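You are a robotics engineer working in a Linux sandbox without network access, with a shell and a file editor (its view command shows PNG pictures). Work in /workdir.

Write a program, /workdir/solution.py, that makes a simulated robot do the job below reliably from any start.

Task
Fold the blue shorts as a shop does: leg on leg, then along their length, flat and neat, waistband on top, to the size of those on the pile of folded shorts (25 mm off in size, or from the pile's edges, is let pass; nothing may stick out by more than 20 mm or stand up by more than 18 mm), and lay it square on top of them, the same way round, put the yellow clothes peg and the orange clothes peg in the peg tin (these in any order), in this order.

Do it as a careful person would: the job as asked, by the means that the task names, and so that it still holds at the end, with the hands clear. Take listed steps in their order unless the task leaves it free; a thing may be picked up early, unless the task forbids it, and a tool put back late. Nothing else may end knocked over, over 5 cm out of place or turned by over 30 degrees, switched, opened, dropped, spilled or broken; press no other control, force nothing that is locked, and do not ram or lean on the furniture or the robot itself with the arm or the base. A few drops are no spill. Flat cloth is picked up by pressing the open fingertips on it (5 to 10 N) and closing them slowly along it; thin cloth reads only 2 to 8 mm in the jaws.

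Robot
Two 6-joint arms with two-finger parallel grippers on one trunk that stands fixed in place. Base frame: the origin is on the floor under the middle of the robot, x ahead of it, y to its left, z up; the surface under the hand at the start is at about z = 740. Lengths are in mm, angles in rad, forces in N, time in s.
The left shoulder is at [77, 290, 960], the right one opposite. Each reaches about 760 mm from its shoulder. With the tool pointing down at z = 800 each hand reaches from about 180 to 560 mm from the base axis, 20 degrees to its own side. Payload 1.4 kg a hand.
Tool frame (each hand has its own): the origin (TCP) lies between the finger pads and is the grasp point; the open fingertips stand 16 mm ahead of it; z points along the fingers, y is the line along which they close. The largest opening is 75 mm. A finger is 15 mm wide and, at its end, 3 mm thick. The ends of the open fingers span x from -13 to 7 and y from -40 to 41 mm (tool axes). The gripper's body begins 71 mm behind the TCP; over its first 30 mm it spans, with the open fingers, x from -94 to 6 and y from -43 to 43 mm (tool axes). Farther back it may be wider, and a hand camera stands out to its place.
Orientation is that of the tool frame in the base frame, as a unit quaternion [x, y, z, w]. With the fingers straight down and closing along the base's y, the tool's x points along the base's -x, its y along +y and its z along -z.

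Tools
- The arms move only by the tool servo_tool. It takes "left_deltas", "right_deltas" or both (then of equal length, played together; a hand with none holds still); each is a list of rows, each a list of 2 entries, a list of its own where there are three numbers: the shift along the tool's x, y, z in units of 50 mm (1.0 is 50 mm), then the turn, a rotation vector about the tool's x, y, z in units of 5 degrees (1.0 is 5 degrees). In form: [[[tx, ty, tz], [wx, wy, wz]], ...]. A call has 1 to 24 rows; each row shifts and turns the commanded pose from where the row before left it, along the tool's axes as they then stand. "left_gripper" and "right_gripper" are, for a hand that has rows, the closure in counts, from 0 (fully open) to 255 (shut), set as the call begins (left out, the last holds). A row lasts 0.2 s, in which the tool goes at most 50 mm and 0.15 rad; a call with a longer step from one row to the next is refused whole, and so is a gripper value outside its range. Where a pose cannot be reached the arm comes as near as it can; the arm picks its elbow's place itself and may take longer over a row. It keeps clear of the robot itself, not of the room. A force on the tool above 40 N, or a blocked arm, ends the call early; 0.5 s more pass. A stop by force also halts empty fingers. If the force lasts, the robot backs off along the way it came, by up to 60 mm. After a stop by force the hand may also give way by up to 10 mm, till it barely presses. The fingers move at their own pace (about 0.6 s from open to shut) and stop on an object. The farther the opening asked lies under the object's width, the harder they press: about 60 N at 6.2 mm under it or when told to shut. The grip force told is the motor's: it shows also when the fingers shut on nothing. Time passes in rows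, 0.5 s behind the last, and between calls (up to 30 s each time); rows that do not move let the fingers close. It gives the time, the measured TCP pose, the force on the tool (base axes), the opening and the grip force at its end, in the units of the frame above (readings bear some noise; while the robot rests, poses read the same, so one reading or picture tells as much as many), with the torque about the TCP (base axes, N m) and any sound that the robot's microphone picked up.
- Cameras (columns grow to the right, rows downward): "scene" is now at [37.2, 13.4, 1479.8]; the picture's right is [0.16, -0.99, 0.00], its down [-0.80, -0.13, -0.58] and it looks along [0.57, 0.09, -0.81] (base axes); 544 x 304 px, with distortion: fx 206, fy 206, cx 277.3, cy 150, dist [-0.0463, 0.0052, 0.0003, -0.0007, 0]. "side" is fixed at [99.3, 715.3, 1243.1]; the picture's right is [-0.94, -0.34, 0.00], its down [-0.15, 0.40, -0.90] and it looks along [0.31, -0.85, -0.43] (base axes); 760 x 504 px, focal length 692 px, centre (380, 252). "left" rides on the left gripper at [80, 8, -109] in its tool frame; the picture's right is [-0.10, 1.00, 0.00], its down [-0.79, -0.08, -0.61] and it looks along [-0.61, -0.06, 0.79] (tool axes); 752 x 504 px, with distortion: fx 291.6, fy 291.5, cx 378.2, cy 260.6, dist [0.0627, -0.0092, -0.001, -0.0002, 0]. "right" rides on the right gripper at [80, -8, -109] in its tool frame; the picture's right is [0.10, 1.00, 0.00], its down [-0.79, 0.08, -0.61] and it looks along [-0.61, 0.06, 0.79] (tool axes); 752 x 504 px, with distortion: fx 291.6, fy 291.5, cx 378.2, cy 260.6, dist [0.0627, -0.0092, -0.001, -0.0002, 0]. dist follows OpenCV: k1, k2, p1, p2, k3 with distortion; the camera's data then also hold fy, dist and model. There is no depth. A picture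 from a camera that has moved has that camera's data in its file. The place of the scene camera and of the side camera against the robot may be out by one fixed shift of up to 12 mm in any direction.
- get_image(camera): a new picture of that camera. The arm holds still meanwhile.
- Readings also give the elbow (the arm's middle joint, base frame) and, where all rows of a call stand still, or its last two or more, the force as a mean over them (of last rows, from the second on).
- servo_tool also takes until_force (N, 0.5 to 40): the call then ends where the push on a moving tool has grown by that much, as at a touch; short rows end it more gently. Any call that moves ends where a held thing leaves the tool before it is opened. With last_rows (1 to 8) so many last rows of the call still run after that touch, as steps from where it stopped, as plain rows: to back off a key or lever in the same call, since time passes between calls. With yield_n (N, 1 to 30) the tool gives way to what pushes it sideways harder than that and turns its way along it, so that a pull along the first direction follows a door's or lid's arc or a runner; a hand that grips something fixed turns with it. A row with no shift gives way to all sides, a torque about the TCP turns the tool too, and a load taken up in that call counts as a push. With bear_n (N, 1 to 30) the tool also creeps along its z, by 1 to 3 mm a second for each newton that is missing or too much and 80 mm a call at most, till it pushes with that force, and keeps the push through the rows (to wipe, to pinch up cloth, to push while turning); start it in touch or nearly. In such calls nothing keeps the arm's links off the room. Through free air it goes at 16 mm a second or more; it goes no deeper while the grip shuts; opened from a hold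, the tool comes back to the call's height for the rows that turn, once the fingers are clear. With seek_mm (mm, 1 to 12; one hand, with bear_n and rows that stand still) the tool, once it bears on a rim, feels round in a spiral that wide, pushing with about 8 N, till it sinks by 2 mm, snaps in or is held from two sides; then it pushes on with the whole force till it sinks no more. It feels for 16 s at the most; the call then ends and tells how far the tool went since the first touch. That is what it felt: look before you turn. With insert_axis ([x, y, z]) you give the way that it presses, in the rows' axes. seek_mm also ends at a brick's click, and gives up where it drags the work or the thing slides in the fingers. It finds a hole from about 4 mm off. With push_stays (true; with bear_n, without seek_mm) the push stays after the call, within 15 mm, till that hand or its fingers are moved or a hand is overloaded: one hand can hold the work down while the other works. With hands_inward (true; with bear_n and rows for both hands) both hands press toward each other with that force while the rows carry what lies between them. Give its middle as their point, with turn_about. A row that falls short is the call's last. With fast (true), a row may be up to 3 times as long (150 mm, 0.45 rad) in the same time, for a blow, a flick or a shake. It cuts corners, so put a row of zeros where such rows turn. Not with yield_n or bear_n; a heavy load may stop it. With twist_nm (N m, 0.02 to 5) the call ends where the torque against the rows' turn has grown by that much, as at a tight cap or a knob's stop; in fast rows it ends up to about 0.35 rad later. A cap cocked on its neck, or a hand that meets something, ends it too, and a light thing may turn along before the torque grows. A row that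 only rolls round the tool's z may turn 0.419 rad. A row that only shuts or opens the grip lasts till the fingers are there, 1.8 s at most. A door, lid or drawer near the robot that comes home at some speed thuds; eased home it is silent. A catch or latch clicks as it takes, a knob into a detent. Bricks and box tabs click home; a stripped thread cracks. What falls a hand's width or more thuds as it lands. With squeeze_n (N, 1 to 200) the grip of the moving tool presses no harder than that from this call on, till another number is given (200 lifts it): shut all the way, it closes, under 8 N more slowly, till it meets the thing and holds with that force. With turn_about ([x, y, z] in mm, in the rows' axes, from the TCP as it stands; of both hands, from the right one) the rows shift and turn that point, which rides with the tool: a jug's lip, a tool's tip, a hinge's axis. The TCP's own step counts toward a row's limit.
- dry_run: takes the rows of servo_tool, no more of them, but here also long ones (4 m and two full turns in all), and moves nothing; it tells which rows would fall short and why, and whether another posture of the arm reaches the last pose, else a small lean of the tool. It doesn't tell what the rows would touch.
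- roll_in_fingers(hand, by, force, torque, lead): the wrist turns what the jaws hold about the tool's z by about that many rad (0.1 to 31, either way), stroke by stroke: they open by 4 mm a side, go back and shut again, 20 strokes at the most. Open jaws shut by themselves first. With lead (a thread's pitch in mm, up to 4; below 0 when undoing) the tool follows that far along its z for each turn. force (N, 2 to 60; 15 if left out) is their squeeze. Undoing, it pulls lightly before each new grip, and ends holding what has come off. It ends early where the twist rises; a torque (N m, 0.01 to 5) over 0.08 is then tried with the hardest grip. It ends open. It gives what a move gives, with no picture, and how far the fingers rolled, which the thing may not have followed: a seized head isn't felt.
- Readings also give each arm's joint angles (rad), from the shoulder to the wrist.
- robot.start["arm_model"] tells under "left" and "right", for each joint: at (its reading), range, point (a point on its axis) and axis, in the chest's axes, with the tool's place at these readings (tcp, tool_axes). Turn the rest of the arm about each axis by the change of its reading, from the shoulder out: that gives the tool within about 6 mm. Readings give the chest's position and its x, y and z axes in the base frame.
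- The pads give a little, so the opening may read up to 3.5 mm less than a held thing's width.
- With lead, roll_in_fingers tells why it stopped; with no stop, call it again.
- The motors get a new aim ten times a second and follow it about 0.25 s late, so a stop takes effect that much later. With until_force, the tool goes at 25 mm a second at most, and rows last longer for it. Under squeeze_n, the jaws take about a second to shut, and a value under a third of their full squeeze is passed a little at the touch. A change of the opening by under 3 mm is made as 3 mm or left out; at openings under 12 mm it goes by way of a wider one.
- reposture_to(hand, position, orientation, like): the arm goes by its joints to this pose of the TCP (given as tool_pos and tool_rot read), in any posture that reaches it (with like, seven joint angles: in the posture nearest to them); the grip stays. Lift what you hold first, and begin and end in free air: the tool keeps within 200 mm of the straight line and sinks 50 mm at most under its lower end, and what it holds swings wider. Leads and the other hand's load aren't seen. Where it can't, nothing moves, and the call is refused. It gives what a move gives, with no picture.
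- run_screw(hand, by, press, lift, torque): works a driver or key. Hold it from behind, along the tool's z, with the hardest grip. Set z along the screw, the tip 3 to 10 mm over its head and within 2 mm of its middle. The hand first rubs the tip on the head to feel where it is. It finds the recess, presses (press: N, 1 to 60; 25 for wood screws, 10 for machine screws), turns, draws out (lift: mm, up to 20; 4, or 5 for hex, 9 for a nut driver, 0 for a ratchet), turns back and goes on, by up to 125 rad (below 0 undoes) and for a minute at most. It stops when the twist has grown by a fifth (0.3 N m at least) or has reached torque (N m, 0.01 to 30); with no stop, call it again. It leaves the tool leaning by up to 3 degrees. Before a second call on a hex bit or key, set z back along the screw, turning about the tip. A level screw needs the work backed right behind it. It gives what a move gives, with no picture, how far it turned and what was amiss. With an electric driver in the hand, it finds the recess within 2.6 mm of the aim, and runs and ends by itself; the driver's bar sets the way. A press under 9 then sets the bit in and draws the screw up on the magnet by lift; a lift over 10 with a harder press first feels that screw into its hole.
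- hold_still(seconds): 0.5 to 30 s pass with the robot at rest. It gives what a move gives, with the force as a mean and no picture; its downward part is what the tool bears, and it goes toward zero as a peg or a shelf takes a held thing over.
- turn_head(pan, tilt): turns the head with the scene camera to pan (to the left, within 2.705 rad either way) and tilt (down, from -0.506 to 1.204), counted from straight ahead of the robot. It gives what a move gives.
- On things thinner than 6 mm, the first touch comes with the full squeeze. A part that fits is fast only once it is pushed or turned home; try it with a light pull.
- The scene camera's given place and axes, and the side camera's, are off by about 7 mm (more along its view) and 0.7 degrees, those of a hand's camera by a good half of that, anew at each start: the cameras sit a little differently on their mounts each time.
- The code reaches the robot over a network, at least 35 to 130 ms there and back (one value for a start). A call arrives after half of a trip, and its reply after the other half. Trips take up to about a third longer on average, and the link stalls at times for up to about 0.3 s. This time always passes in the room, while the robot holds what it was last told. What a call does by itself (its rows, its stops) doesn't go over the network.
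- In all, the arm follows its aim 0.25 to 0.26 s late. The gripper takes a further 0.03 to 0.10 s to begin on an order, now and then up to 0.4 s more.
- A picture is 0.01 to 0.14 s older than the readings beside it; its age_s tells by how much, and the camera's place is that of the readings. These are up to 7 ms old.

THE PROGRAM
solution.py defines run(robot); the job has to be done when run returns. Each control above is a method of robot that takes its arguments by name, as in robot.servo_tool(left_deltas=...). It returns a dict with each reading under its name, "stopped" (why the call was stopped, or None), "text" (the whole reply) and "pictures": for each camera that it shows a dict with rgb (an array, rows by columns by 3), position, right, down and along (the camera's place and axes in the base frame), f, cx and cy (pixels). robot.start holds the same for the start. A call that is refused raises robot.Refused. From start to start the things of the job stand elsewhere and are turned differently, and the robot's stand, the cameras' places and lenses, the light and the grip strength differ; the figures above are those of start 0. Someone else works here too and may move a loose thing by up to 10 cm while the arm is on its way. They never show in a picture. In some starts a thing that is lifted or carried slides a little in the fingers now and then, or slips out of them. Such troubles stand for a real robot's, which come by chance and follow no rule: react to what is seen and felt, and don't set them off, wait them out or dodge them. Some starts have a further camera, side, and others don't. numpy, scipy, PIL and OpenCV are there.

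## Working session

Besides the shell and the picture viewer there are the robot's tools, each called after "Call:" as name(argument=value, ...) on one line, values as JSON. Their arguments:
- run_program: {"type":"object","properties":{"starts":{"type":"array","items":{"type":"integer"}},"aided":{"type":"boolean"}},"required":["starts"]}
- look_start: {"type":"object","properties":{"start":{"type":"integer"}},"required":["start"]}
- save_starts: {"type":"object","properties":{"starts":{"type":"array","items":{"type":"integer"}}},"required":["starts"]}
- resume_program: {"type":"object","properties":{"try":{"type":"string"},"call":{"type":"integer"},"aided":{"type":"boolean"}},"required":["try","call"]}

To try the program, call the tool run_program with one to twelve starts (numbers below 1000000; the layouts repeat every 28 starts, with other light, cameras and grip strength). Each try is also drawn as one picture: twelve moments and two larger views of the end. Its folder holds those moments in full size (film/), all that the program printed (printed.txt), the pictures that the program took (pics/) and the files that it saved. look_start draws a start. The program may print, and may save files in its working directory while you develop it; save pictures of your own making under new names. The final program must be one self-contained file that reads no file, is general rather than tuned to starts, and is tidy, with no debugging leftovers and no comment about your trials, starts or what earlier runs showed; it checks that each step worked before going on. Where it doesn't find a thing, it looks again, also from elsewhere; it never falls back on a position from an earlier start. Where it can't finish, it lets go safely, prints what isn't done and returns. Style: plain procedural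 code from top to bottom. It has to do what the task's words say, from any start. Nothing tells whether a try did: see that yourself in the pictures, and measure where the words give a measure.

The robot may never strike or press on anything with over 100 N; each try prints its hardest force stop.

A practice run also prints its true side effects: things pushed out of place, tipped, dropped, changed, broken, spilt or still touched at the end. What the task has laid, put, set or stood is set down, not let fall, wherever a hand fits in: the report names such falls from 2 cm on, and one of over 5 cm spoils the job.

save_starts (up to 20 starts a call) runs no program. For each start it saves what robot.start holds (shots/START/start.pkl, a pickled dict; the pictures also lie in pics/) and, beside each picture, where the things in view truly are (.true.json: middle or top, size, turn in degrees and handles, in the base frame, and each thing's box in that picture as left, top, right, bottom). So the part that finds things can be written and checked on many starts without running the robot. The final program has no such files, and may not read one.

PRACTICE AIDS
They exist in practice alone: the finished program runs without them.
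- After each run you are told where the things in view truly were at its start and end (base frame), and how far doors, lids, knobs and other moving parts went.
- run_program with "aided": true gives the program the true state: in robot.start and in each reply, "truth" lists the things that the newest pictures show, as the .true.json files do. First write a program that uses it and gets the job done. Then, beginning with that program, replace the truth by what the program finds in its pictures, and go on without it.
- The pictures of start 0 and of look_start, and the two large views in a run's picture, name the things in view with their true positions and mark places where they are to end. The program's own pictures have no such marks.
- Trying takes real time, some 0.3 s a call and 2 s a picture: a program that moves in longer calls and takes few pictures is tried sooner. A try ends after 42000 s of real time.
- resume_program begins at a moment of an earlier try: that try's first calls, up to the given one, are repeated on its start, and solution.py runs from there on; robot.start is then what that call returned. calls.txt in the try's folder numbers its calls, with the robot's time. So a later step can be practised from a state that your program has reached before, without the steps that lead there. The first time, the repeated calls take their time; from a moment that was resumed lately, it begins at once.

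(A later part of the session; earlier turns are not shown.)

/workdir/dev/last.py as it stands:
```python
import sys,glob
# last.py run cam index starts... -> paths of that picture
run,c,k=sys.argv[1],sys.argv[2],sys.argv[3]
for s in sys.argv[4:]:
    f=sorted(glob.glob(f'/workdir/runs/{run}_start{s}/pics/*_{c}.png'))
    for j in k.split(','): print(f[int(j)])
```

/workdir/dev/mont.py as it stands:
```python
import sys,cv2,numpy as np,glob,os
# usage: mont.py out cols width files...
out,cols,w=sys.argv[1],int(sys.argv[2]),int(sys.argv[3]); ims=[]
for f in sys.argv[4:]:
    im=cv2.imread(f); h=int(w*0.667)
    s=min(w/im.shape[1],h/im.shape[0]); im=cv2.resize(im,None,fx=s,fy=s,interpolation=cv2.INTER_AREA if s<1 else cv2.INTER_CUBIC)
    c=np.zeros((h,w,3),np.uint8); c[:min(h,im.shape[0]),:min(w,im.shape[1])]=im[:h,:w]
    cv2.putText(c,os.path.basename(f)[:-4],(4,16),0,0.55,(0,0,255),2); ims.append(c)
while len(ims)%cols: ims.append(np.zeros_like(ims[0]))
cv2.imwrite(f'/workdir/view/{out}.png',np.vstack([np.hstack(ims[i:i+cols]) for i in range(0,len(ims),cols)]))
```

```bash
cd /workdir; for s in 9 3 25 20 11; do echo "== $s"; grep -E "^ready|^near|^down|^open" runs/013_start$s/log.txt | tail -4| cut -c1-150; done; for s in 8 17 3; do echo "== $s"; grep -A30 -E "^yellow" runs/013_start$s/log.txt | cut -c1-130; done; cd dev; python3 mont.py b 4 400 $(python3 last.py 013 left -1 9 8 3 6 12 25 20 11)
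```

```text
== 9
ready t=71.7 | l [ 548 -117 1067] d=[-2  4 -6] Fz=2.4 w=5.6 | r [ 552 -320 1077] d=[-6  7  0] Fz=1.9 w=4.8
near t=76.9 | l [ 515 -115  782] d=[  4   7 -13] Fz=-3.7 w=5.0 | r [ 519 -322  798] d=[ 2  6 -2] Fz=-1.7 w=4.8
down t=78.8 | l [ 502 -120  785] d=[7 4 0] Fz=-2.2 w=5.0 | r [ 514 -328  780] d=[13  1 19] Fz=5.4 w=4.8
open t=80.0 | l [ 500 -120  785] d=[ 5  4 -1] Fz=-0.5 w=22.0 | r [ 512 -328  775] d=[11  2 14] Fz=2.7 w=21.6
== 3
ready t=68.2 | l [ 540 -129 1077] d=[-4  4 -2] Fz=1.8 w=6.0 | r [ 553 -340 1075] d=[ -2   3 -22] Fz=-5.5 w=6.0
near t=72.5 | l [ 546 -131  806] d=[12  3  4] Fz=-1.8 w=6.2 | r [ 547 -341  813] d=[ 1  3 -7] Fz=-4.5 w=5.7
down t=74.6 | l [ 531 -136  800] d=[29 -5 50] Fz=6.4 w=6.2 | r [ 552 -346  798] d=[25 -5 42] Fz=7.6 w=6.0
open t=75.7 | l [ 528 -138  797] d=[27 -7 48] Fz=5.7 w=21.8 | r [ 554 -346  798] d=[26 -5 42] Fz=7.4 w=21.6
== 25
ready t=67.9 | l [ 586  -44 1076] d=[-6  0 -2] Fz=0.7 w=6.6 | r [ 600 -249 1077] d=[-7  5 -4] Fz=1.0 w=5.1
near t=72.8 | l [536 -48 807] d=[14  1  6] Fz=-2.0 w=6.6 | r [ 538 -254  798] d=[ 1  5 -6] Fz=-2.9 w=4.7
down t=74.9 | l [519 -56 800] d=[29 -7 52] Fz=6.6 w=7.0 | r [ 535 -258  789] d=[15  2 25] Fz=7.1 w=4.7
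open t=76.0 | l [518 -57 800] d=[28 -8 52] Fz=6.8 w=21.4 | r [ 533 -258  785] d=[13  2 21] Fz=4.3 w=21.8
== 20
ready t=67.0 | l [ 492  -86 1087] d=[ -3  -2 -28] Fz=-4.7 w=6.6 | r [ 475 -296 1088] d=[ -1   1 -16] Fz=-3.6 w=6.6
near t=71.2 | l [575 -88 808] d=[  0   4 -20] Fz=-2.0 w=6.6 | r [ 558 -306  807] d=[  2  -3 -10] Fz=-2.8 w=6.2
down t=73.2 | l [573 -94 797] d=[13 -2 27] Fz=3.8 w=6.6 | r [ 561 -306  795] d=[23 -2 36] Fz=7.5 w=7.0
open t=74.3 | l [571 -94 794] d=[11 -2 24] Fz=2.0 w=21.4 | r [ 562 -306  796] d=[25 -2 37] Fz=6.5 w=21.4
== 11
ready t=71.2 | l [ 419 -197 1086] d=[  2   0 -28] Fz=-3.9 w=4.3 | r [ 404 -405 1089] d=[ -2   4 -19] Fz=-3.2 w=5.2
near t=74.9 | l [ 580 -197  835] d=[13  8  8] Fz=-0.2 w=4.3 | r [ 562 -407  821] d=[ 6 10  0] Fz=-1.8 w=5.2
down t=77.4 | l [ 565 -210  812] d=[33  1 64] Fz=6.1 w=4.3 | r [ 552 -417  783] d=[12  5 21] Fz=4.9 w=5.2
open t=78.9 | l [ 561 -212  808] d=[29 -1 60] Fz=5.1 w=22.0 | r [ 550 -418  779] d=[11  4 16] Fz=4.4 w=22.0
== 8
yellow clothes peg [ 211. -161.    0.] 6.0 [ 229. -360.    0.] (6.0, -38, 0)
   STOP stopped in row 2 (right hand): the force on the tool passed its limit at 40 N (the readings are from after the stop); the 
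peg t=89.9 | r [ 206 -163  750] d=[0 0 0] Fz=-0.1 w=41.8
grip t=91.9 | r [ 206 -163  750] d=[0 0 0] Fz=-0.7 w=20.4
over t=93.9 | r [ 232 -364  821] d=[ 3  5 -4] Fz=0.1 w=20.4
in t=97.0 | r [ 207 -374  793] d=[-18   0  52] Fz=19.9 w=20.4
    {'name': 'yellow clothes peg', 'centre': [213.0, -375.0, 752.0], 'size': [76.0, 23.0, 17.0], 'yaw': 2.0, 'tilt': 0, 'foot_top_
orange clothes peg [ 258. -270.    0.] 8.0 [ 208. -369.    0.] (8.0, -38, 0)
peg t=106.3 | r [ 261 -268  784] d=[ 5  4 53] Fz=27.6 w=42.0
grip t=109.3 | r [ 261 -276  785] d=[ 5 -4 53] Fz=27.0 w=1.7
over t=111.1 | r [ 208 -354  821] d=[ 0  6 -4] Fz=-2.8 w=0.0
in t=114.2 | r [ 196 -362  791] d=[-10   3  49] Fz=23.4 w=0.0
    {'name': 'orange clothes peg', 'centre': [254.0, -266.0, 748.0], 'size': [76.0, 23.0, 17.0], 'yaw': 11.0, 'tilt': 0, 'foot_top
== 17
yellow clothes peg [ 293. -154.    0.] 13.0 [ 338. -357.    0.] (13.0, 0, 0)
peg t=118.3 | r [ 297 -151  742] d=[ 1 -2  7] Fz=3.7 w=41.8
grip t=120.3 | r [ 298 -151  742] d=[ 2 -2  7] Fz=5.2 w=20.5
   STOP stopped in row 5 (right hand): the held thing left the tool; the commanded pose is now the measured one
over t=124.2 | r [ 339 -365  824] d=[ 1  1 -1] Fz=0.4 w=0.0
in t=127.4 | r [ 339 -366  750] d=[ 1  0 11] Fz=4.6 w=0.0
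    {'name': 'yellow clothes peg', 'centre': [309.0, -152.0, 748.0], 'size': [76.0, 23.0, 17.0], 'yaw': 26.0, 'tilt': 0, 'foot_top
orange clothes peg [ 361. -244.    0.] -18.0 [ 351. -364.    0.] (-18.0, 0, 0)
peg t=137.2 | r [ 366 -243  745] d=[1 5 7] Fz=2.4 w=42.1
grip t=139.2 | r [ 367 -243  744] d=[2 5 6] Fz=3.1 w=19.8
over t=140.8 | r [ 356 -349  821] d=[ 5  6 -4] Fz=-2.3 w=19.8
in t=144.1 | r [ 352 -358  753] d=[ 2  2 12] Fz=4.5 w=19.8
    {'name': 'orange clothes peg', 'centre': [350.0, -356.0, 752.0], 'size': [76.0, 23.0, 17.0], 'yaw': 5.0, 'tilt': 0, 'foot_top_
== 3
yellow clothes peg [ 245. -189.    0.] 70.0 [ 403. -329.    0.] (70.0, 0, 0)
peg t=106.4 | r [ 249 -185  746] d=[-1  3  3] Fz=1.6 w=41.9
grip t=108.8 | r [ 251 -184  745] d=[2 3 2] Fz=4.0 w=19.0
over t=111.5 | r [ 408 -342  826] d=[ 5 -4  1] Fz=-0.7 w=19.0
in t=114.7 | r [ 405 -335  751] d=[ 4 -3 15] Fz=4.5 w=19.0
    {'name': 'yellow clothes peg', 'centre': [411.0, -336.0, 752.0], 'size': [76.0, 23.0, 17.0], 'yaw': -2.0, 'tilt': 0, 'foot_top
orange clothes peg [ 386. -197.    0.] 7.0 [ 409. -332.    0.] (7.0, 0, 0)
peg t=124.3 | r [ 388 -196  745] d=[0 3 8] Fz=2.3 w=41.9
grip t=126.5 | r [ 389 -195  744] d=[1 3 7] Fz=3.7 w=19.5
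over t=128.1 | r [ 405 -321  825] d=[-4  2  0] Fz=-0.8 w=19.5
in t=131.2 | r [ 421 -324  763] d=[ 0  0 20] Fz=7.8 w=19.5
    {'name': 'orange clothes peg', 'centre': [417.0, -314.0, 753.0], 'size': [76.0, 23.0, 17.0], 'yaw': -1.0, 'tilt': 90, 'foot_to
```

View /workdir/view/b.png

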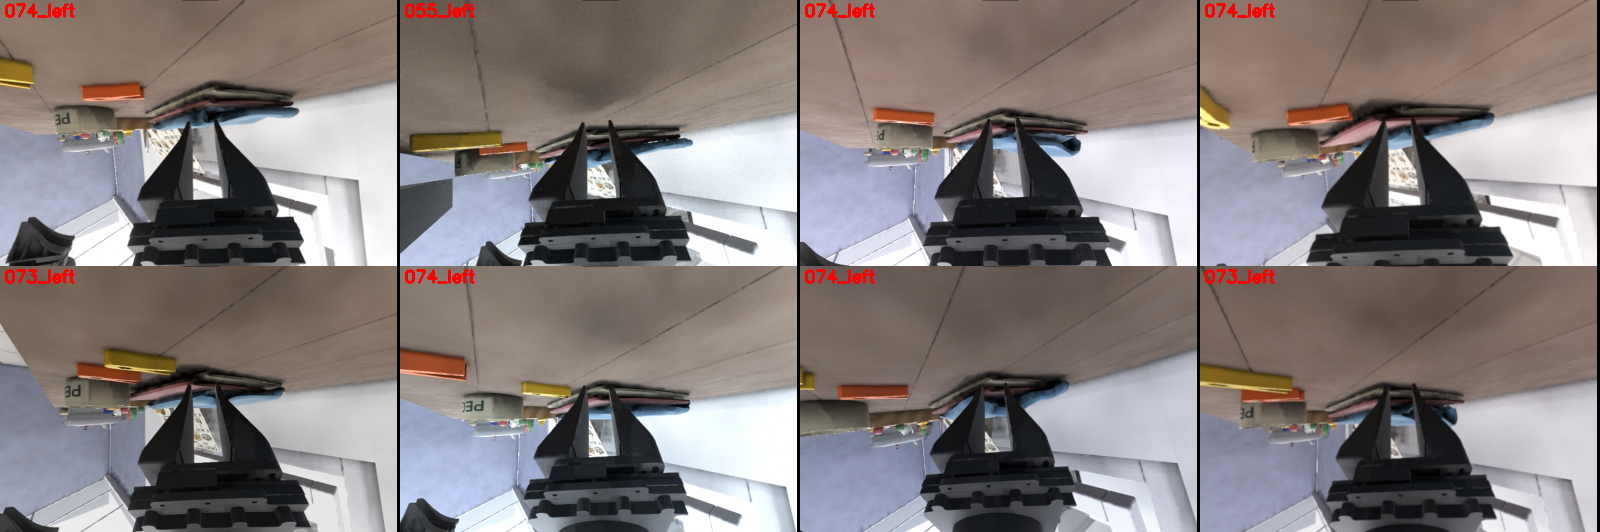

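```bash
cd /workdir/dev; ls; cat lib2.py; cat ikpart.py
```

```text
cam.py
ch2.py
chain.py
crop.py
e1.py
e2.py
e3.py
e4.py
e5.py
e6.py
e7.py
e8.py
e9.py
fin.py
ik.py
ikpart.py
kin.py
last.py
lay.pkl
lay.py
lib0.py
lib1.py
lib2.py
mc.py
mock.py
mont.py
om.py
r1.py
summ.py
import time, pickle
import numpy as np, cv2
from scipy.spatial.transform import Rotation as Rot, Slerp
np.set_printoptions(precision=1,suppress=True,linewidth=200)
HANDS=('left','right'); L,RR=HANDS
def print(*a):
    with open('log.txt','a') as f: f.write(' '.join(str(x) for x in a)+'\n')
def pose(yaw=0,tilt=0,side=0):
    return (Rot.from_euler('z',yaw,degrees=True)*Rot.from_euler('y',180-tilt,degrees=True)*Rot.from_euler('x',side,degrees=True)).as_matrix()
S={}; TIP=np.array([0,0,14.]); T0=time.time()
def note(r):
    if 'left_tool_pos' in r: S['r']=r
    return r
def meas(h):
    R=Rot.from_quat(S['r'][h+'_tool_rot']).as_matrix()
    return np.array(S['r'][h+'_tool_pos'],float)+R@TIP,R
def tip(h): return meas(h)[0]
def ctip(h): return S['cmd'][h][0].copy()
def crot(h): return S['cmd'][h][1]
def init(robot):
    S['robot']=robot; note(robot.start); S['cmd']={h:meas(h) for h in HANDS}
def rows_for(start,path):
    p,R=start; p=p-R@TIP; rows=[]
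    for p2,R2 in path:
        p2=p2-R2@TIP
        rows.append([(R.T@(p2-p)/50).tolist(),(np.degrees(Rot.from_matrix(R.T@R2).as_rotvec())/5).tolist()])
        p,R=p2,R2
    return rows
def line(a,b,n):
    sl=Slerp([0,1],Rot.from_matrix([a[1],b[1]]))
    return [(a[0]+(b[0]-a[0])*k/n,sl(k/n).as_matrix()) for k in range(1,n+1)]
def steps(a,b,step,turn):
    d=max(np.linalg.norm(b[0]-a[0]),np.linalg.norm(b[0]-b[1]@TIP-a[0]+a[1]@TIP))
    return max(int(np.ceil(d/step-1e-6)),int(np.ceil(Rot.from_matrix(a[1].T@b[1]).magnitude()/turn-1e-6)),1)
def through(paths,step=30,turn=0.12,grip=None,tries=3,**kw):
    cur={h:S['cmd'][h] for h in paths}; out={h:[] for h in paths}
    for k in range(len(next(iter(paths.values())))):
        G={h:(np.array(paths[h][k][0],float),cur[h][1] if paths[h][k][1] is None else paths[h][k][1]) for h in paths}
        n=max(steps(cur[h],G[h],step,turn) for h in G)
        for h in G: out[h]+=line(cur[h],G[h],n); cur[h]=G[h]
    n=len(next(iter(out.values())))
    for a in range(0,n,24):
        args=dict(kw)
        for h in out:
            args[h+'_deltas']=rows_for(S['cmd'][h],out[h][a:a+24]); S['cmd'][h]=out[h][a:a+24][-1]
            if grip and h in grip: args[h+'_gripper']=int(np.clip(round(255*(1-grip[h]/75)),0,255))
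        r=note(S['robot'].servo_tool(**args))
        for h in out:
            if h+' hand out of reach' in r['text']:
                t=r['text']; k=t.find(h+' hand out of reach'); print('   !!',t[k:k+260].split('\n')[0])
                m=meas(h)
                if np.linalg.norm(m[0]-ctip(h))>15 or Rot.from_matrix(m[1].T@crot(h)).magnitude()>0.1: S['cmd'][h]=m
        if r['stopped']:
            print('   STOP',r['stopped'])
            for h in out: S['cmd'][h]=meas(h)
            if 'left the tool' in r['stopped'] and tries:
                row=a+int(r['stopped'].split('row ')[1].split()[0])-1
                return through({h:out[h][min(row,n-1):] for h in out},step=max(step,45),turn=0.145,grip=grip,tries=tries-1,**kw)
            break
    return r
def go(goals,**kw): return through({h:[g] for h,g in goals.items()},**kw)
def still(hands,n=1,**kw): return through({h:[S['cmd'][h]]*n for h in hands},**kw)
def pic(c):
    r=S['robot'].get_image(camera=c); S['last']=r
    return r['pictures'][c]
def shorts():
    for t in S['last'].get('truth',[]):
        if t['name']=='blue shorts': return t
def tr():
    t=shorts()
    if t: print('   truth top',t['top_z'],'corners',[[int(x) for x in c] for c in t['own_corners']],'neck',[int(x) for x in t['neck']])
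def look(): pic('scene'); tr()
FS=[206.0, 264.3, 206.0, 233.5, 227.9, 218.8, 229.3, 216.0, 261.2, 225.9, 256.5, 273.2, 231.4, 236.9, 204.7, 257.3, 248.6, 219.7, 230.2, 208.5, 220.4, 264.8, 238.0, 218.3, 216.2, 225.0, 221.3, 273.1]
def variant(robot):
    return int(np.argmin([abs(robot.start['pictures']['scene']['f']-x) for x in FS]))
def st(tag,hands=(L,)):
    r=S['r']; out=f"{tag} t={r['time_s']}"
    for h in hands: out+=f" | {h[0]} {tip(h).round().astype(int)} d={(tip(h)-ctip(h)).round().astype(int)} Fz={r[h+'_wrist_force'][2]} w={r[h+'_grip_width']}"
    print(out)
def press(spots,width=75,depth=15,z=742,lift=50):
    P={h:np.array([s[0][0],s[0][1],z],float) for h,s in spots.items()}
    go({h:(P[h]+[0,0,lift],spots[h][1]) for h in P},step=45,turn=0.145,grip={h:width for h in P})
    go({h:(P[h]+[0,0,10],None) for h in P})
    G={}
    for h in P:
        off=P[h]-tip(h); off[2]=-depth; G[h]=(P[h]+off,None)
    go(G,step=15); st('press',list(P))
def shift(d,step=20,**kw):
    go({h:(ctip(h)+np.array(v,float),None) for h,v in d.items()},step=step,**kw)
PARK={'left':([170,560,1000],pose(60,10)),'right':([170,-520,1000],pose(-60,10))}
def park(hands=HANDS,up=70):
    through({h:([(ctip(h)+[0,0,up],None)] if up else [])+[([300,PARK[h][0][1]*0.6,980],pose(0,10)),PARK[h]] for h in hands},step=48,turn=0.145)

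def thing(n):
    for t in S['last'].get('truth',[]):
        if t['name']==n and 'centre' in t: return t
def settle(goals,z=True):
    G={}
    for h,p in goals.items():
        e=np.array(p,float)-tip(h)
        if not z: e[2]=0
        G[h]=(ctip(h)+np.clip(e,-25,25),None)
    go(G)
def width(h): return S['r'][h+'_grip_width']
def Rz(a): return Rot.from_euler('z',a,degrees=True).as_matrix()
def Ry(a): return Rot.from_euler('y',a,degrees=True).as_matrix()
def dirv(a): return np.array([np.cos(np.radians(a)),np.sin(np.radians(a)),0])
PILE={0: (547.0, -245.0, 1.0), 1: (599.0, -162.0, -1.0), 2: (589.0, -171.0, 5.0), 3: (640.0, -256.0, 3.0), 4: (507.0, -280.0, -2.0), 5: (618.0, -214.0, 6.0), 6: (622.0, -274.0, 3.0), 7: (614.0, -254.0, 5.0), 8: (482.0, -279.0, -1.0), 9: (614.0, -248.0, 2.0), 10: (683.0, -305.0, 3.0), 11: (659.0, -338.0, -3.0), 12: (598.0, -293.0, 3.0), 13: (565.0, -228.0, 4.0), 15: (509.0, -272.0, 0.0), 17: (622.0, -278.0, 3.0), 18: (621.0, -246.0, 3.0), 19: (630.0, -233.0, -2.0), 20: (662.0, -234.0, -5.0), 21: (611.0, -267.0, 2.0), 22: (550.0, -271.0, 2.0), 23: (519.0, -234.0, 3.0), 25: (630.0, -174.0, 4.0), 26: (614.0, -321.0, -1.0), 27: (571.0, -278.0, 0.0)}
def run(robot):
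    import traceback
    try: main(robot)
    except Exception: print(traceback.format_exc())
def okt(h,g,dmax=503): return ok(h,np.array(g[0])-14*g[1][:,2],g[1],dmax=dmax)
def home(goals,z=True,tol=3,n=3):
    for k in range(n):
        if max(np.linalg.norm((np.array(p)-tip(h))[:3 if z else 2]) for h,p in goals.items())<tol: break
        settle(goals,z)
def frame():
    c=np.array(shorts()['own_corners']); a=np.degrees(np.arctan2(*(c[3]-c[0])[1::-1]))-np.degrees(np.arctan2(122,479))
    o=c[0]+317*dirv(a+90); o[2]=0
    return o,a
def shut(hands,slow):
    if slow:
        still(hands,grip={h:0 for h in hands},squeeze_n=7); still(hands,grip={h:0 for h in hands},squeeze_n=200)
    else:
        for g in (18,0): still(hands,grip={h:g for h in hands})
BASE={'left':np.array([60.,300.,960.]),'right':np.array([60.,-300.,960.])}
LO=np.array([-2.583,-1.536,0.035,-1.536,0.035,-2.059]); HI=np.array([3.019,2.059,3.054,1.536,3.107,2.059])
def ik(h,p,R):
    w=np.asarray(p)-166.3*R[:,2]-44.1*R[:,0]-BASE[h]
    az=np.arctan2(w[1],w[0]); e=np.array([np.cos(az),np.sin(az),0]); n=np.array([-e[1],e[0],0])
    ur,uz,un=R[:,2]@e,R[2,2],R[:,2]@n
    pitch=np.arctan2(ur,uz)
    if pitch<-np.pi/2: pitch+=2*np.pi
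    r=w@e-20-74*np.sin(pitch); z=w[2]-74*np.cos(pitch)
    d=np.hypot(r,z); L1,L2=264,252.2
    c=(d*d-L1*L1-L2*L2)/(2*L1*L2)
    if abs(c)>1: return None,d
    b=np.arccos(c)
    q1=np.arctan2(r,z)-np.arctan2(L2*np.sin(b),L1+L2*np.cos(b))
    q3=b+np.arctan2(60,245); q4=pitch-q1-q3
    q5=np.pi/2+np.arcsin(np.clip(un,-1,1))
    x5=np.cos(pitch)*e-np.sin(pitch)*np.array([0,0,1.]); y5=np.cross(R[:,2],x5)
    q6=np.arctan2(R[:,0]@y5,R[:,0]@x5)
    return np.array([az,q1,q3,q4,q5,q6]),d
def ok(h,p,R,dmax=510,m=0.05):
    q,d=ik(h,p,R)
    return q is not None and d<=dmax and (q[1:]>LO[1:]+m).all() and (q[1:]<HI[1:]-m).all()
```

```bash
cd /workdir/dev; cat e9.py; cat cam.py; cat mock.py
```

```text
def slowshut(hands):
    still(hands,grip={h:0 for h in hands},squeeze_n=5); still(hands,grip={h:0 for h in hands},squeeze_n=200)
def fast(goals,**kw): return go(goals,step=100,turn=0.3,fast=True,**kw)
CLEAR={L:([300,480,950],pose(45,0)),RR:([220,-520,1000],pose(20,10))}
def leaned(h,p,hd):
    az=np.degrees(np.arctan2(*(np.array(p)-BASE[h])[1::-1]))
    return next((R for R in (Rz(az)@Ry(-t)@pose(hd) for t in range(0,60,5)) if okt(h,(p,R),490)),Rz(az)@Ry(-60)@pose(hd))

def drag(o,d):
    P={L:o+[400,165,744],RR:o+[400,-165,744]}; R={h:leaned(h,P[h]+[d,0,0],0) for h in HANDS}
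    fast({h:(P[h]+[-40,0,150],R[h]) for h in HANDS}); press({h:(P[h][:2],R[h]) for h in HANDS},z=744,depth=16)
    shift({h:(d+8,0,0) for h in HANDS},step=15); st('dragged',HANDS); shift({h:(-20,0,110) for h in HANDS},step=45); fast(CLEAR)
def fold1(o,u0):
    T=next((t for t in (0,10,15,20,25) if okt(L,(o+[45,-300,790],pose(-90,t)),500)),30)
    w,v=40,284; u=u0+w/2
    fast({L:(o+[u+20,v,850],pose(90,T))},grip={L:w})
    for k in range(4):
        press({L:((o[0]+u+4*k,o[1]+v),pose(90,T))},width=w,depth=15)
        slowshut([L]); st('close'); v1=tip(L)[1]-o[1]; a=ctip(L)
        if width(L)>0.7: break
        pic(L); shift({L:(10,-25,65)}); pic(L); look(); z=shorts()['own_corners'][1][2]
        if z>765: print('SINGLE PLY'); break
        still([L],grip={L:w})
    b=o+[u0+w+4*k-10,-v1-8,0]; pts=[]
    for s in np.linspace(0,1,25)[1:]:
        h=np.interp(s,[0,.04,.1,.17,.25,.42,.93,1],[0,35,58,68,68,55,50,22])
        p=a+(b-a)*s+[80*np.sin(np.pi*s)**0.8,0,0]; p[2]=745+h
        pts.append((p,pose(90-180*min(1,s/.5)**0.8,T*abs(2*s-1))))
    through({L:pts},step=149,turn=0.44,fast=True); st('arc')
    home({L:(b[0],b[1],754)},n=2); st('end')
    still([L],grip={L:30}); shift({L:(0,0,50)})
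    through({L:[([330,200,950],pose(-70,20)),([330,450,930],pose(-50,30))]},step=100,turn=0.3,fast=True)
def profile(h0,name):
    if name=='b': return [(0,h0-80),(0,h0-145),(-15,min(125,h0-170)),(-35,105)]
    if name=='f': return [(0,h0-115),(0,max(h0-185,120)),(-25,105)]
    return [(0,h0-143),(0,115),(-25,105)]
def fold2(o,a,pile,yaw,trials):
    V={L:22,RR:250}; U={L:196,RR:203}; w=75
    P={h:o+U[h]*dirv(a)-V[h]*dirv(a+90) for h in HANDS}
    tr_=next((t for t in (15,20,25,30,35) if okt(RR,(P[RR]+[0,0,800],Rz(a)@pose(85,t)),495)),40)
    B={L:pose(-90,33),RR:pose(85,tr_)}
    fast({h:(P[h]+[0,(60 if h==L else -60),860],Rz(a)@B[h]) for h in HANDS},grip={h:w for h in HANDS})
    press({h:(P[h][:2],Rz(a)@B[h]) for h in HANDS},width=w,z=744,depth=22)
    V={h:(o-tip(h))@dirv(a+90) for h in HANDS}
    slowshut(HANDS); st('close2',HANDS)
    for k in range(3):
        todo=[h for h in HANDS if width(h)<5]
        if not todo: break
        still(todo,grip={h:w for h in todo}); shift({h:(0,0,-6) for h in todo}); slowshut(todo); st('retry',HANDS)
    V[RR]=V[L]+np.linalg.norm(tip(L)-tip(RR))-2; print('V',V)
    def at(c,z,a,ph):
        return {h:(np.array([c[0],c[1],z])+(158-V[h])*dirv(a+90),Rz(a-(np.interp(ph,[60,90],[0,12]) if h==L else 0))@Ry(-ph)@B[h]) for h in HANDS}
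    E={h:np.zeros(3) for h in HANDS}
    def path(Q,**kw): through({h:[(at(*q)[h][0]+E[h],at(*q)[h][1]) for q in Q] for h in HANDS},**kw)
    def trim(q,axes):
        e={h:(at(*q)[h][0]-tip(h))*axes for h in HANDS}
        for h in HANDS: E[h]=np.clip(E[h]+[e[h][0],(e[L][1]+e[RR][1])/2,e[h][2]],-30,30)
    c0=o+202*dirv(a)-158*dirv(a+90)
    path([(c0,800,a,0),(c0+[10,0,0],1070,a,45)],step=40); st('hang',HANDS); look()
    f=dirv(yaw); end=np.array([pile[0],pile[1],0])+(-139+30)*f
    for ph in (50,60,70,80,90):
        far=max([d for d in range(0,285,5) if all(okt(h,at(end+d*f,z,yaw,ph)[h],508) for h in HANDS for z in (1090,880))],default=0)
        if far>=270: break
    print('far',far,'ph',ph)
    for j,(D,c,prof) in enumerate(trials):
        fr=far if j==len(trials)-1 else min(far,100+(D-160)//2); F=end+fr*f
        z=772+255+c; p0=55 if D>130 else ph-15
        if j: path([(F0-40*f,1000,yaw,ph)],step=35)
        path([(F-D*f,z,yaw,p0)],step=40,turn=0.145); still(HANDS,2); trim((F-D*f,z,yaw,p0),[0,1,1])
        path([(F-D*f,z,yaw,p0)]*2); st('ready',HANDS); F0=F
        path([(F-D/2*f,z,yaw,(p0+ph)/2),(F,z,yaw,ph)]+[(F+dx*f,772+h,yaw,ph+min(0,h-170)*0.15) for dx,h in profile(255+c,prof)],step=149,turn=0.44,fast=True)
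        pic('scene'); t=shorts(); c_=np.array(t['own_corners'])
        print('SWING',trials[j],'hem',((c_[:2]-F)@f).round(),'waist',((c_[2:]-F)@f).round(),round((np.array(t['neck'])-F)@f),'z',c_[:,2].round(),'w',width(L),width(RR),'far',fr)
    mid=end+min(far-50,50)*f
    path([(mid,830,yaw,next((p for p in (50,55,60,65) if okt(L,at(mid,830,yaw,p)[L])),70)),(end+10*f,800,yaw,50)],step=20); trim((end+10*f,800,yaw,50),[1,1,1]); st('near',HANDS)
    path([(end,785,yaw,50)],step=15); trim((end,778,yaw,50),[1,1,1]); path([(end,778,yaw,50)]); st('down',HANDS); report(pile,yaw)
    still(HANDS,grip={h:22 for h in HANDS}); st('open',HANDS)
    shift({h:-45*f+[0,0,55] for h in HANDS},step=15)
    shift({h:(-30,0,90) for h in HANDS},step=45)
    c=np.array([*pile,0])-139*f+158*dirv(yaw+90); r=dirv(yaw-90)
    view=(c-45*f-65*r+[0,0,790],pose(-50,50))
    fast({L:(view[0]+[0,0,60],view[1]),RR:CLEAR[RR]}); go({L:view}); pic(L); fast({L:(view[0]+[-30,60,100],view[1])}); fast({L:([330,400,950],pose(-50,30))}); report(pile,yaw)
    for u,v in ((12,25),(12,130),(12,235),(250,30)):
        spot=c+u*f+v*r; R=leaned(RR,spot+[0,0,790],0)
        if not okt(RR,(spot+[0,0,790],R)): continue
        fast({RR:(spot+[0,0,830],R)},grip={RR:30}); go({RR:(spot+[0,0,757],R)},step=20); pic('scene'); st(f'pat {u} {v} top {shorts()["top_z"]}',[RR]); shift({RR:(0,0,75)},step=45)
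    fast({RR:([300,-300,930],pose(0,10))}); fast({RR:CLEAR[RR]}); report(pile,yaw)
def report(pile,yaw):
    pic('scene'); t=shorts(); f,l=dirv(yaw),dirv(yaw+90); z=np.array([*pile,0])-139*f+158*l
    print('   REP top',t['top_z'],[[int((c-z)@f),int((z-c)@l),int(c[2])] for c in np.array(t['own_corners']+[t['neck']])])
def free(p,R):
    pts=np.array([[x,y,z] for x,y,z in ((105,25,-125),(105,-35,-125),(105,25,-160),(105,-35,-160),(-94,43,-115),(-94,-43,-115),(10,45,-180),(10,-45,-180))])@R.T+p
    return okt(RR,(p,R)) and ((pts[:,0]>185)|(pts[:,2]>915)).all()
def pegs():
    for j,n in enumerate(('yellow clothes peg','orange clothes peg')):
        pic('scene'); t=thing(n); tin=np.array(thing('peg tin')['centre'])*[1,1,0]; p=np.array(t['centre'])*[1,1,0]
        opts=[(hd,tl,hd2) for tl in (0,-10,-20,-30,15,-38) for hd in sorted([t['yaw'],t['yaw']+180,t['yaw']-180],key=abs)[:2] for hd2 in (0,45,-45,80,-80)
              if all(free(p+[0,0,z],pose(hd,tl)) for z in (744,830)) and all(free(tin+[0,0,z],pose(hd2,tl)) for z in (748,830))]
        hd,tl,hd2=opts[0]; print(n,p,t['yaw'],tin,opts[0]); R=pose(hd,tl)
        fast({RR:(p+[25,0,860],R)},grip={RR:42}); fast({RR:(p+[0,0,805],R)}); pic(RR); t=thing(n) or t; p=np.array(t['centre'])*[1,1,0]
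        go({RR:(p+[0,0,775],R)}); home({RR:p+[0,0,772]},n=1); pic(RR); shift({RR:(0,0,-29)},step=15); st('peg',[RR])
        still([RR],grip={RR:0},squeeze_n=20); st('grip',[RR]); w=width(RR); R2=pose(hd2,tl); q=tin+(-9,9)[j]*dirv(hd2+90)
        through({RR:[(p+[0,0,825],R),(q+[0,0,825],R2)]},step=45,turn=0.145); pic(RR); st('over',[RR])
        home({RR:q+[0,0,805]},n=2); pic(RR); shift({RR:(0,0,-59)},step=15); st('in',[RR])
        still([RR],grip={RR:w+10}); shift({RR:(0,0,85)},step=25); pic(RR); print('   ',thing(n))
        fast({RR:(q+[30,0,900],pose(hd2,10))}); fast({RR:CLEAR[RR]})
    pic('scene')
ST=[9,8,3,6,12,17,21,25,20,26,10,11]
GRID=[(D,c,p) for p in 'bfh' for c in (35,60,85) for D in (160,220,280)]
def main(robot):
    init(robot); v=variant(robot); i=ST.index(v)
    trials=([] if v==8 else [GRID[(4*(i-(i>1))+k)*7%27] for k in range(4)])+[(100,45,'b') if v==8 else (160,50,'b') if i<8 else (220,60,'f')]
    print('start',v,trials)
    robot.turn_head(pan=0.3,tilt=1.05)
    fast(CLEAR)
    look(); o,a=frame(); pile=PILE[v][:2]; yaw=PILE[v][2]
    if o[0]<205: drag(o,230-o[0]); look(); o,a=frame(); c=np.array(shorts()['own_corners']); o=(c[0]+c[1])/2*[1,1,0]; o[0]=max(o[0],215)
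    fold1(o,[0,-4][i%2]); look(); o,a=frame()
    fold2(o,a,pile,yaw,trials)
    pegs()
import numpy as np, cv2, pickle, json, glob
def project(p, P):
    P=np.asarray(P,float); d=P-np.asarray(p['position'])
    x=d@np.asarray(p['right']); y=d@np.asarray(p['down']); z=d@np.asarray(p['along'])
    zz=np.where(z>1,z,np.nan)
    x=x/zz; y=y/zz
    if 'dist' in p:
        k1,k2,p1,p2,k3=p['dist']; r2=x*x+y*y
        g=1+k1*r2+k2*r2*r2+k3*r2**3
        g=np.where(r2<3.2,g,np.nan)
        x,y=x*g+2*p1*x*y+p2*(r2+2*x*x), y*g+p1*(r2+2*y*y)+2*p2*x*y
    return np.stack([p['f']*x+p['cx'], p.get('fy',p['f'])*y+p['cy']],-1)
def ortho(p, z=742, x0=100,x1=950,y0=-600,y1=750,res=1.0):
    X,Y=np.meshgrid(np.arange(x1,x0,-res),np.arange(y1,y0,-res),indexing='ij')
    uv=project(p,np.stack([X,Y,np.full_like(X,z)],-1)).astype(np.float32)
    uv=np.nan_to_num(uv,nan=-10)
    return cv2.remap(p['rgb'],uv[...,0],uv[...,1],cv2.INTER_CUBIC)
def grid(im,x0=100,x1=950,y0=-600,y1=750,res=1.0,step=100):
    im=im.copy()
    for x in range(int(np.ceil(x0/step)*step),int(x1),step):
        r=int((x1-x)/res); cv2.line(im,(0,r),(12,r),(255,255,0),1); cv2.putText(im,str(x),(14,r+4),0,0.4,(255,255,0),1)
        for y in range(int(np.ceil(y0/step)*step),int(y1),step):
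            c=int((y1-y)/res); cv2.drawMarker(im,(c,r),(255,255,0),cv2.MARKER_CROSS,5,1)
    for y in range(int(np.ceil(y0/step)*step),int(y1),step):
        c=int((y1-y)/res); cv2.putText(im,str(y),(c-12,12),0,0.4,(255,255,0),1)
    return im
def load(i): return pickle.load(open(f'/workdir/shots/{i}/start.pkl','rb'))
def truth(i):
    T={}
    for f in glob.glob(f'/workdir/shots/{i}/pics/*.true.json'):
        for t in json.load(open(f))['things']:
            if 'centre' in t: T[t['name']]=t
    return T
def save(name,rgb): cv2.imwrite(f'/workdir/view/{name}.png',cv2.cvtColor(rgb,cv2.COLOR_RGB2BGR))
def loadpic(path):
    p=json.load(open(path[:-4]+'.json')); p['rgb']=cv2.cvtColor(cv2.imread(path),cv2.COLOR_BGR2RGB)
    for k in ('position','right','down','along'): p[k]=np.array(p[k])
    return p
"""kinematic stand-in for the robot: checks row limits and reach"""
import sys,os,copy,glob,importlib.util,numpy as np
from scipy.spatial.transform import Rotation as Rot
import cam, ik as IK
class Refused(Exception): pass
class Mock:
    Refused=Refused
    def __init__(s,i,scene=None):
        s.i=i; s.start=cam.load(i); s.start['truth']=list(cam.truth(i).values()); s.t=0; s.n=0; s.np=0; s.warn=[]
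        s.P={h:(np.array(s.start[h+'_tool_pos'],float),Rot.from_quat(s.start[h+'_tool_rot']).as_matrix()) for h in IK.BASE}
        s.w={h:75. for h in IK.BASE}; s.scene=scene; s.trace=[]
    def reply(s):
        r={k:v for k,v in s.start.items() if k!='pictures'}; r['pictures']={}; r['stopped']=None; r['text']=''; r['time_s']=round(s.t,1)
        for h,(p,R) in s.P.items():
            q=p.copy(); q[2]+=max(0,744-(p+14*R[:,2])[2])
            r[h+'_tool_pos']=q.tolist(); r[h+'_tool_rot']=Rot.from_matrix(R).as_quat().tolist(); r[h+'_grip_width']=max(s.w[h],s.held(h))
        return r
    def held(s,h): return 7.
    def servo_tool(s,**k):
        s.n+=1; n=None
        for h in s.P:
            rows=k.get(h+'_deltas')
            if h+'_gripper' in k:
                assert rows and 0<=k[h+'_gripper']<=255; s.w[h]=75*(1-k[h+'_gripper']/255)
            if not rows: continue
            assert 1<=len(rows)<=24 and n in (None,len(rows)); n=len(rows)
            for j,(t,w) in enumerate(rows):
                t=np.array(t)*50; w=np.radians(np.array(w)*5); m=3 if k.get('fast') else 1
                assert np.linalg.norm(t)<=50.001*m and np.linalg.norm(w)<=0.15001*m,(s.n,t,w)
                p,R=s.P[h]; s.P[h]=p,R=p+R@t,R@Rot.from_rotvec(w).as_matrix(); s.trace.append((s.n,h,p,R))
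                if not IK.ok(h,p,R,dmax=512,m=0.0):
                    q,d=IK.ik(h,p,R); w=f'call {s.n} {h} row {j} p={p.round()} d={d:.0f} q={None if q is None else q.round(2)}'
                    if not s.warn or s.warn[-1].split()[:3]!=w.split()[:3]: s.warn.append(w)
        s.t+=0.2*n+0.6; return s.reply()
    def turn_head(s,**k): s.n+=1; s.t+=1; return s.reply()
    def hold_still(s,seconds): s.n+=1; s.t+=seconds; return s.reply()
    def dry_run(s,**k): return {'text':''}
    def get_image(s,camera):
        s.n+=1; s.np+=1; r=s.reply(); r['pictures']={camera:s.scene if (camera=='scene' and s.scene) else s.start['pictures'][camera]}; return r
def module(path='/workdir/solution.py'):
    sp=importlib.util.spec_from_file_location('sol',path); m=importlib.util.module_from_spec(sp); sp.loader.exec_module(m); return m
if __name__=='__main__':
    os.makedirs('/tmp/mock',exist_ok=True); os.chdir('/tmp/mock')
    for i in map(int,sys.argv[1:]):
        open('log.txt','w'); r=Mock(i); module().run(r); print(i,'t',round(r.t),'calls',r.n,'pics',r.np,*r.warn,sep=' | ' if r.warn else ' ')
        t=open('log.txt').read()
        if 'Traceback' in t: print(t[t.find('Traceback'):])
```

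```bash
cd /workdir; ls runs | sed 's/_start.*//' | uniq -c; ls runs/013_start9/pics | grep png | tr '\n' ' '; cat runs/013_start9/pics/003_scene.json; ls runs/013_start9/; cat dev/mont.py dev/om.py dev/last.py; ls runs/013_start9/pics | grep true | head -3
```

```text
      1 003
      4 005
     10 006
     12 007
     12 008
     12 009
     12 010
     12 011
     12 012
     12 013
000_left.png 000_right.png 000_scene.png 000_side.png 003_scene.png 019_scene.png 029_scene.png 035_scene.png 042_scene.png 049_scene.png 056_scene.png 063_scene.png 067_scene.png 074_left.png 077_scene.png 080_scene.png 084_scene.png 088_scene.png 092_scene.png 096_scene.png 097_scene.png 100_right.png 103_right.png 108_right.png 111_right.png 116_right.png 119_scene.png 122_right.png 125_right.png 130_right.png 133_right.png 138_right.png 141_scene.png {"position": [27.1, 22.7, 1471.9], "right": [0.2963, -0.9551, 0.0], "down": [-0.8282, -0.2569, -0.4981], "along": [0.4758, 0.1476, -0.8671], "f": 225.9, "cx": 277.3, "cy": 150.0, "fy": 225.8, "dist": [-0.0463, 0.0052, 0.0003, -0.0007, 0], "model": "radial", "age_s": 0.05}calls.txt
film
film.png
log.txt
pics
printed.txt
solution.py
import sys,cv2,numpy as np,glob,os
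# usage: mont.py out cols width files...
out,cols,w=sys.argv[1],int(sys.argv[2]),int(sys.argv[3]); ims=[]
for f in sys.argv[4:]:
    im=cv2.imread(f); h=int(w*0.667)
    s=min(w/im.shape[1],h/im.shape[0]); im=cv2.resize(im,None,fx=s,fy=s,interpolation=cv2.INTER_AREA if s<1 else cv2.INTER_CUBIC)
    c=np.zeros((h,w,3),np.uint8); c[:min(h,im.shape[0]),:min(w,im.shape[1])]=im[:h,:w]
    cv2.putText(c,os.path.basename(f)[:-4],(4,16),0,0.55,(0,0,255),2); ims.append(c)
while len(ims)%cols: ims.append(np.zeros_like(ims[0]))
cv2.imwrite(f'/workdir/view/{out}.png',np.vstack([np.hstack(ims[i:i+cols]) for i in range(0,len(ims),cols)]))
import sys,os
from cam import *
# om.py out cols res x0 x1 y0 y1 files
out,cols,res=sys.argv[1],int(sys.argv[2]),float(sys.argv[3]); x0,x1,y0,y1=map(float,sys.argv[4:8]); ims=[]
z=float(os.environ.get('Z',744))
for f in sys.argv[8:]:
    p=loadpic(f); im=grid(ortho(p,z,x0,x1,y0,y1,res),x0,x1,y0,y1,res)
    cv2.putText(im,f.split('/')[-3].split('_')[-1]+' '+os.path.basename(f)[:-4],(4,im.shape[0]-6),0,0.5,(255,0,0),2); ims.append(im)
while len(ims)%cols: ims.append(np.zeros_like(ims[0]))
save(out,np.vstack([np.hstack(ims[i:i+cols]) for i in range(0,len(ims),cols)]))
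import sys,glob
# last.py run cam index starts... -> paths of that picture
run,c,k=sys.argv[1],sys.argv[2],sys.argv[3]
for s in sys.argv[4:]:
    f=sorted(glob.glob(f'/workdir/runs/{run}_start{s}/pics/*_{c}.png'))
    for j in k.split(','): print(f[int(j)])
```

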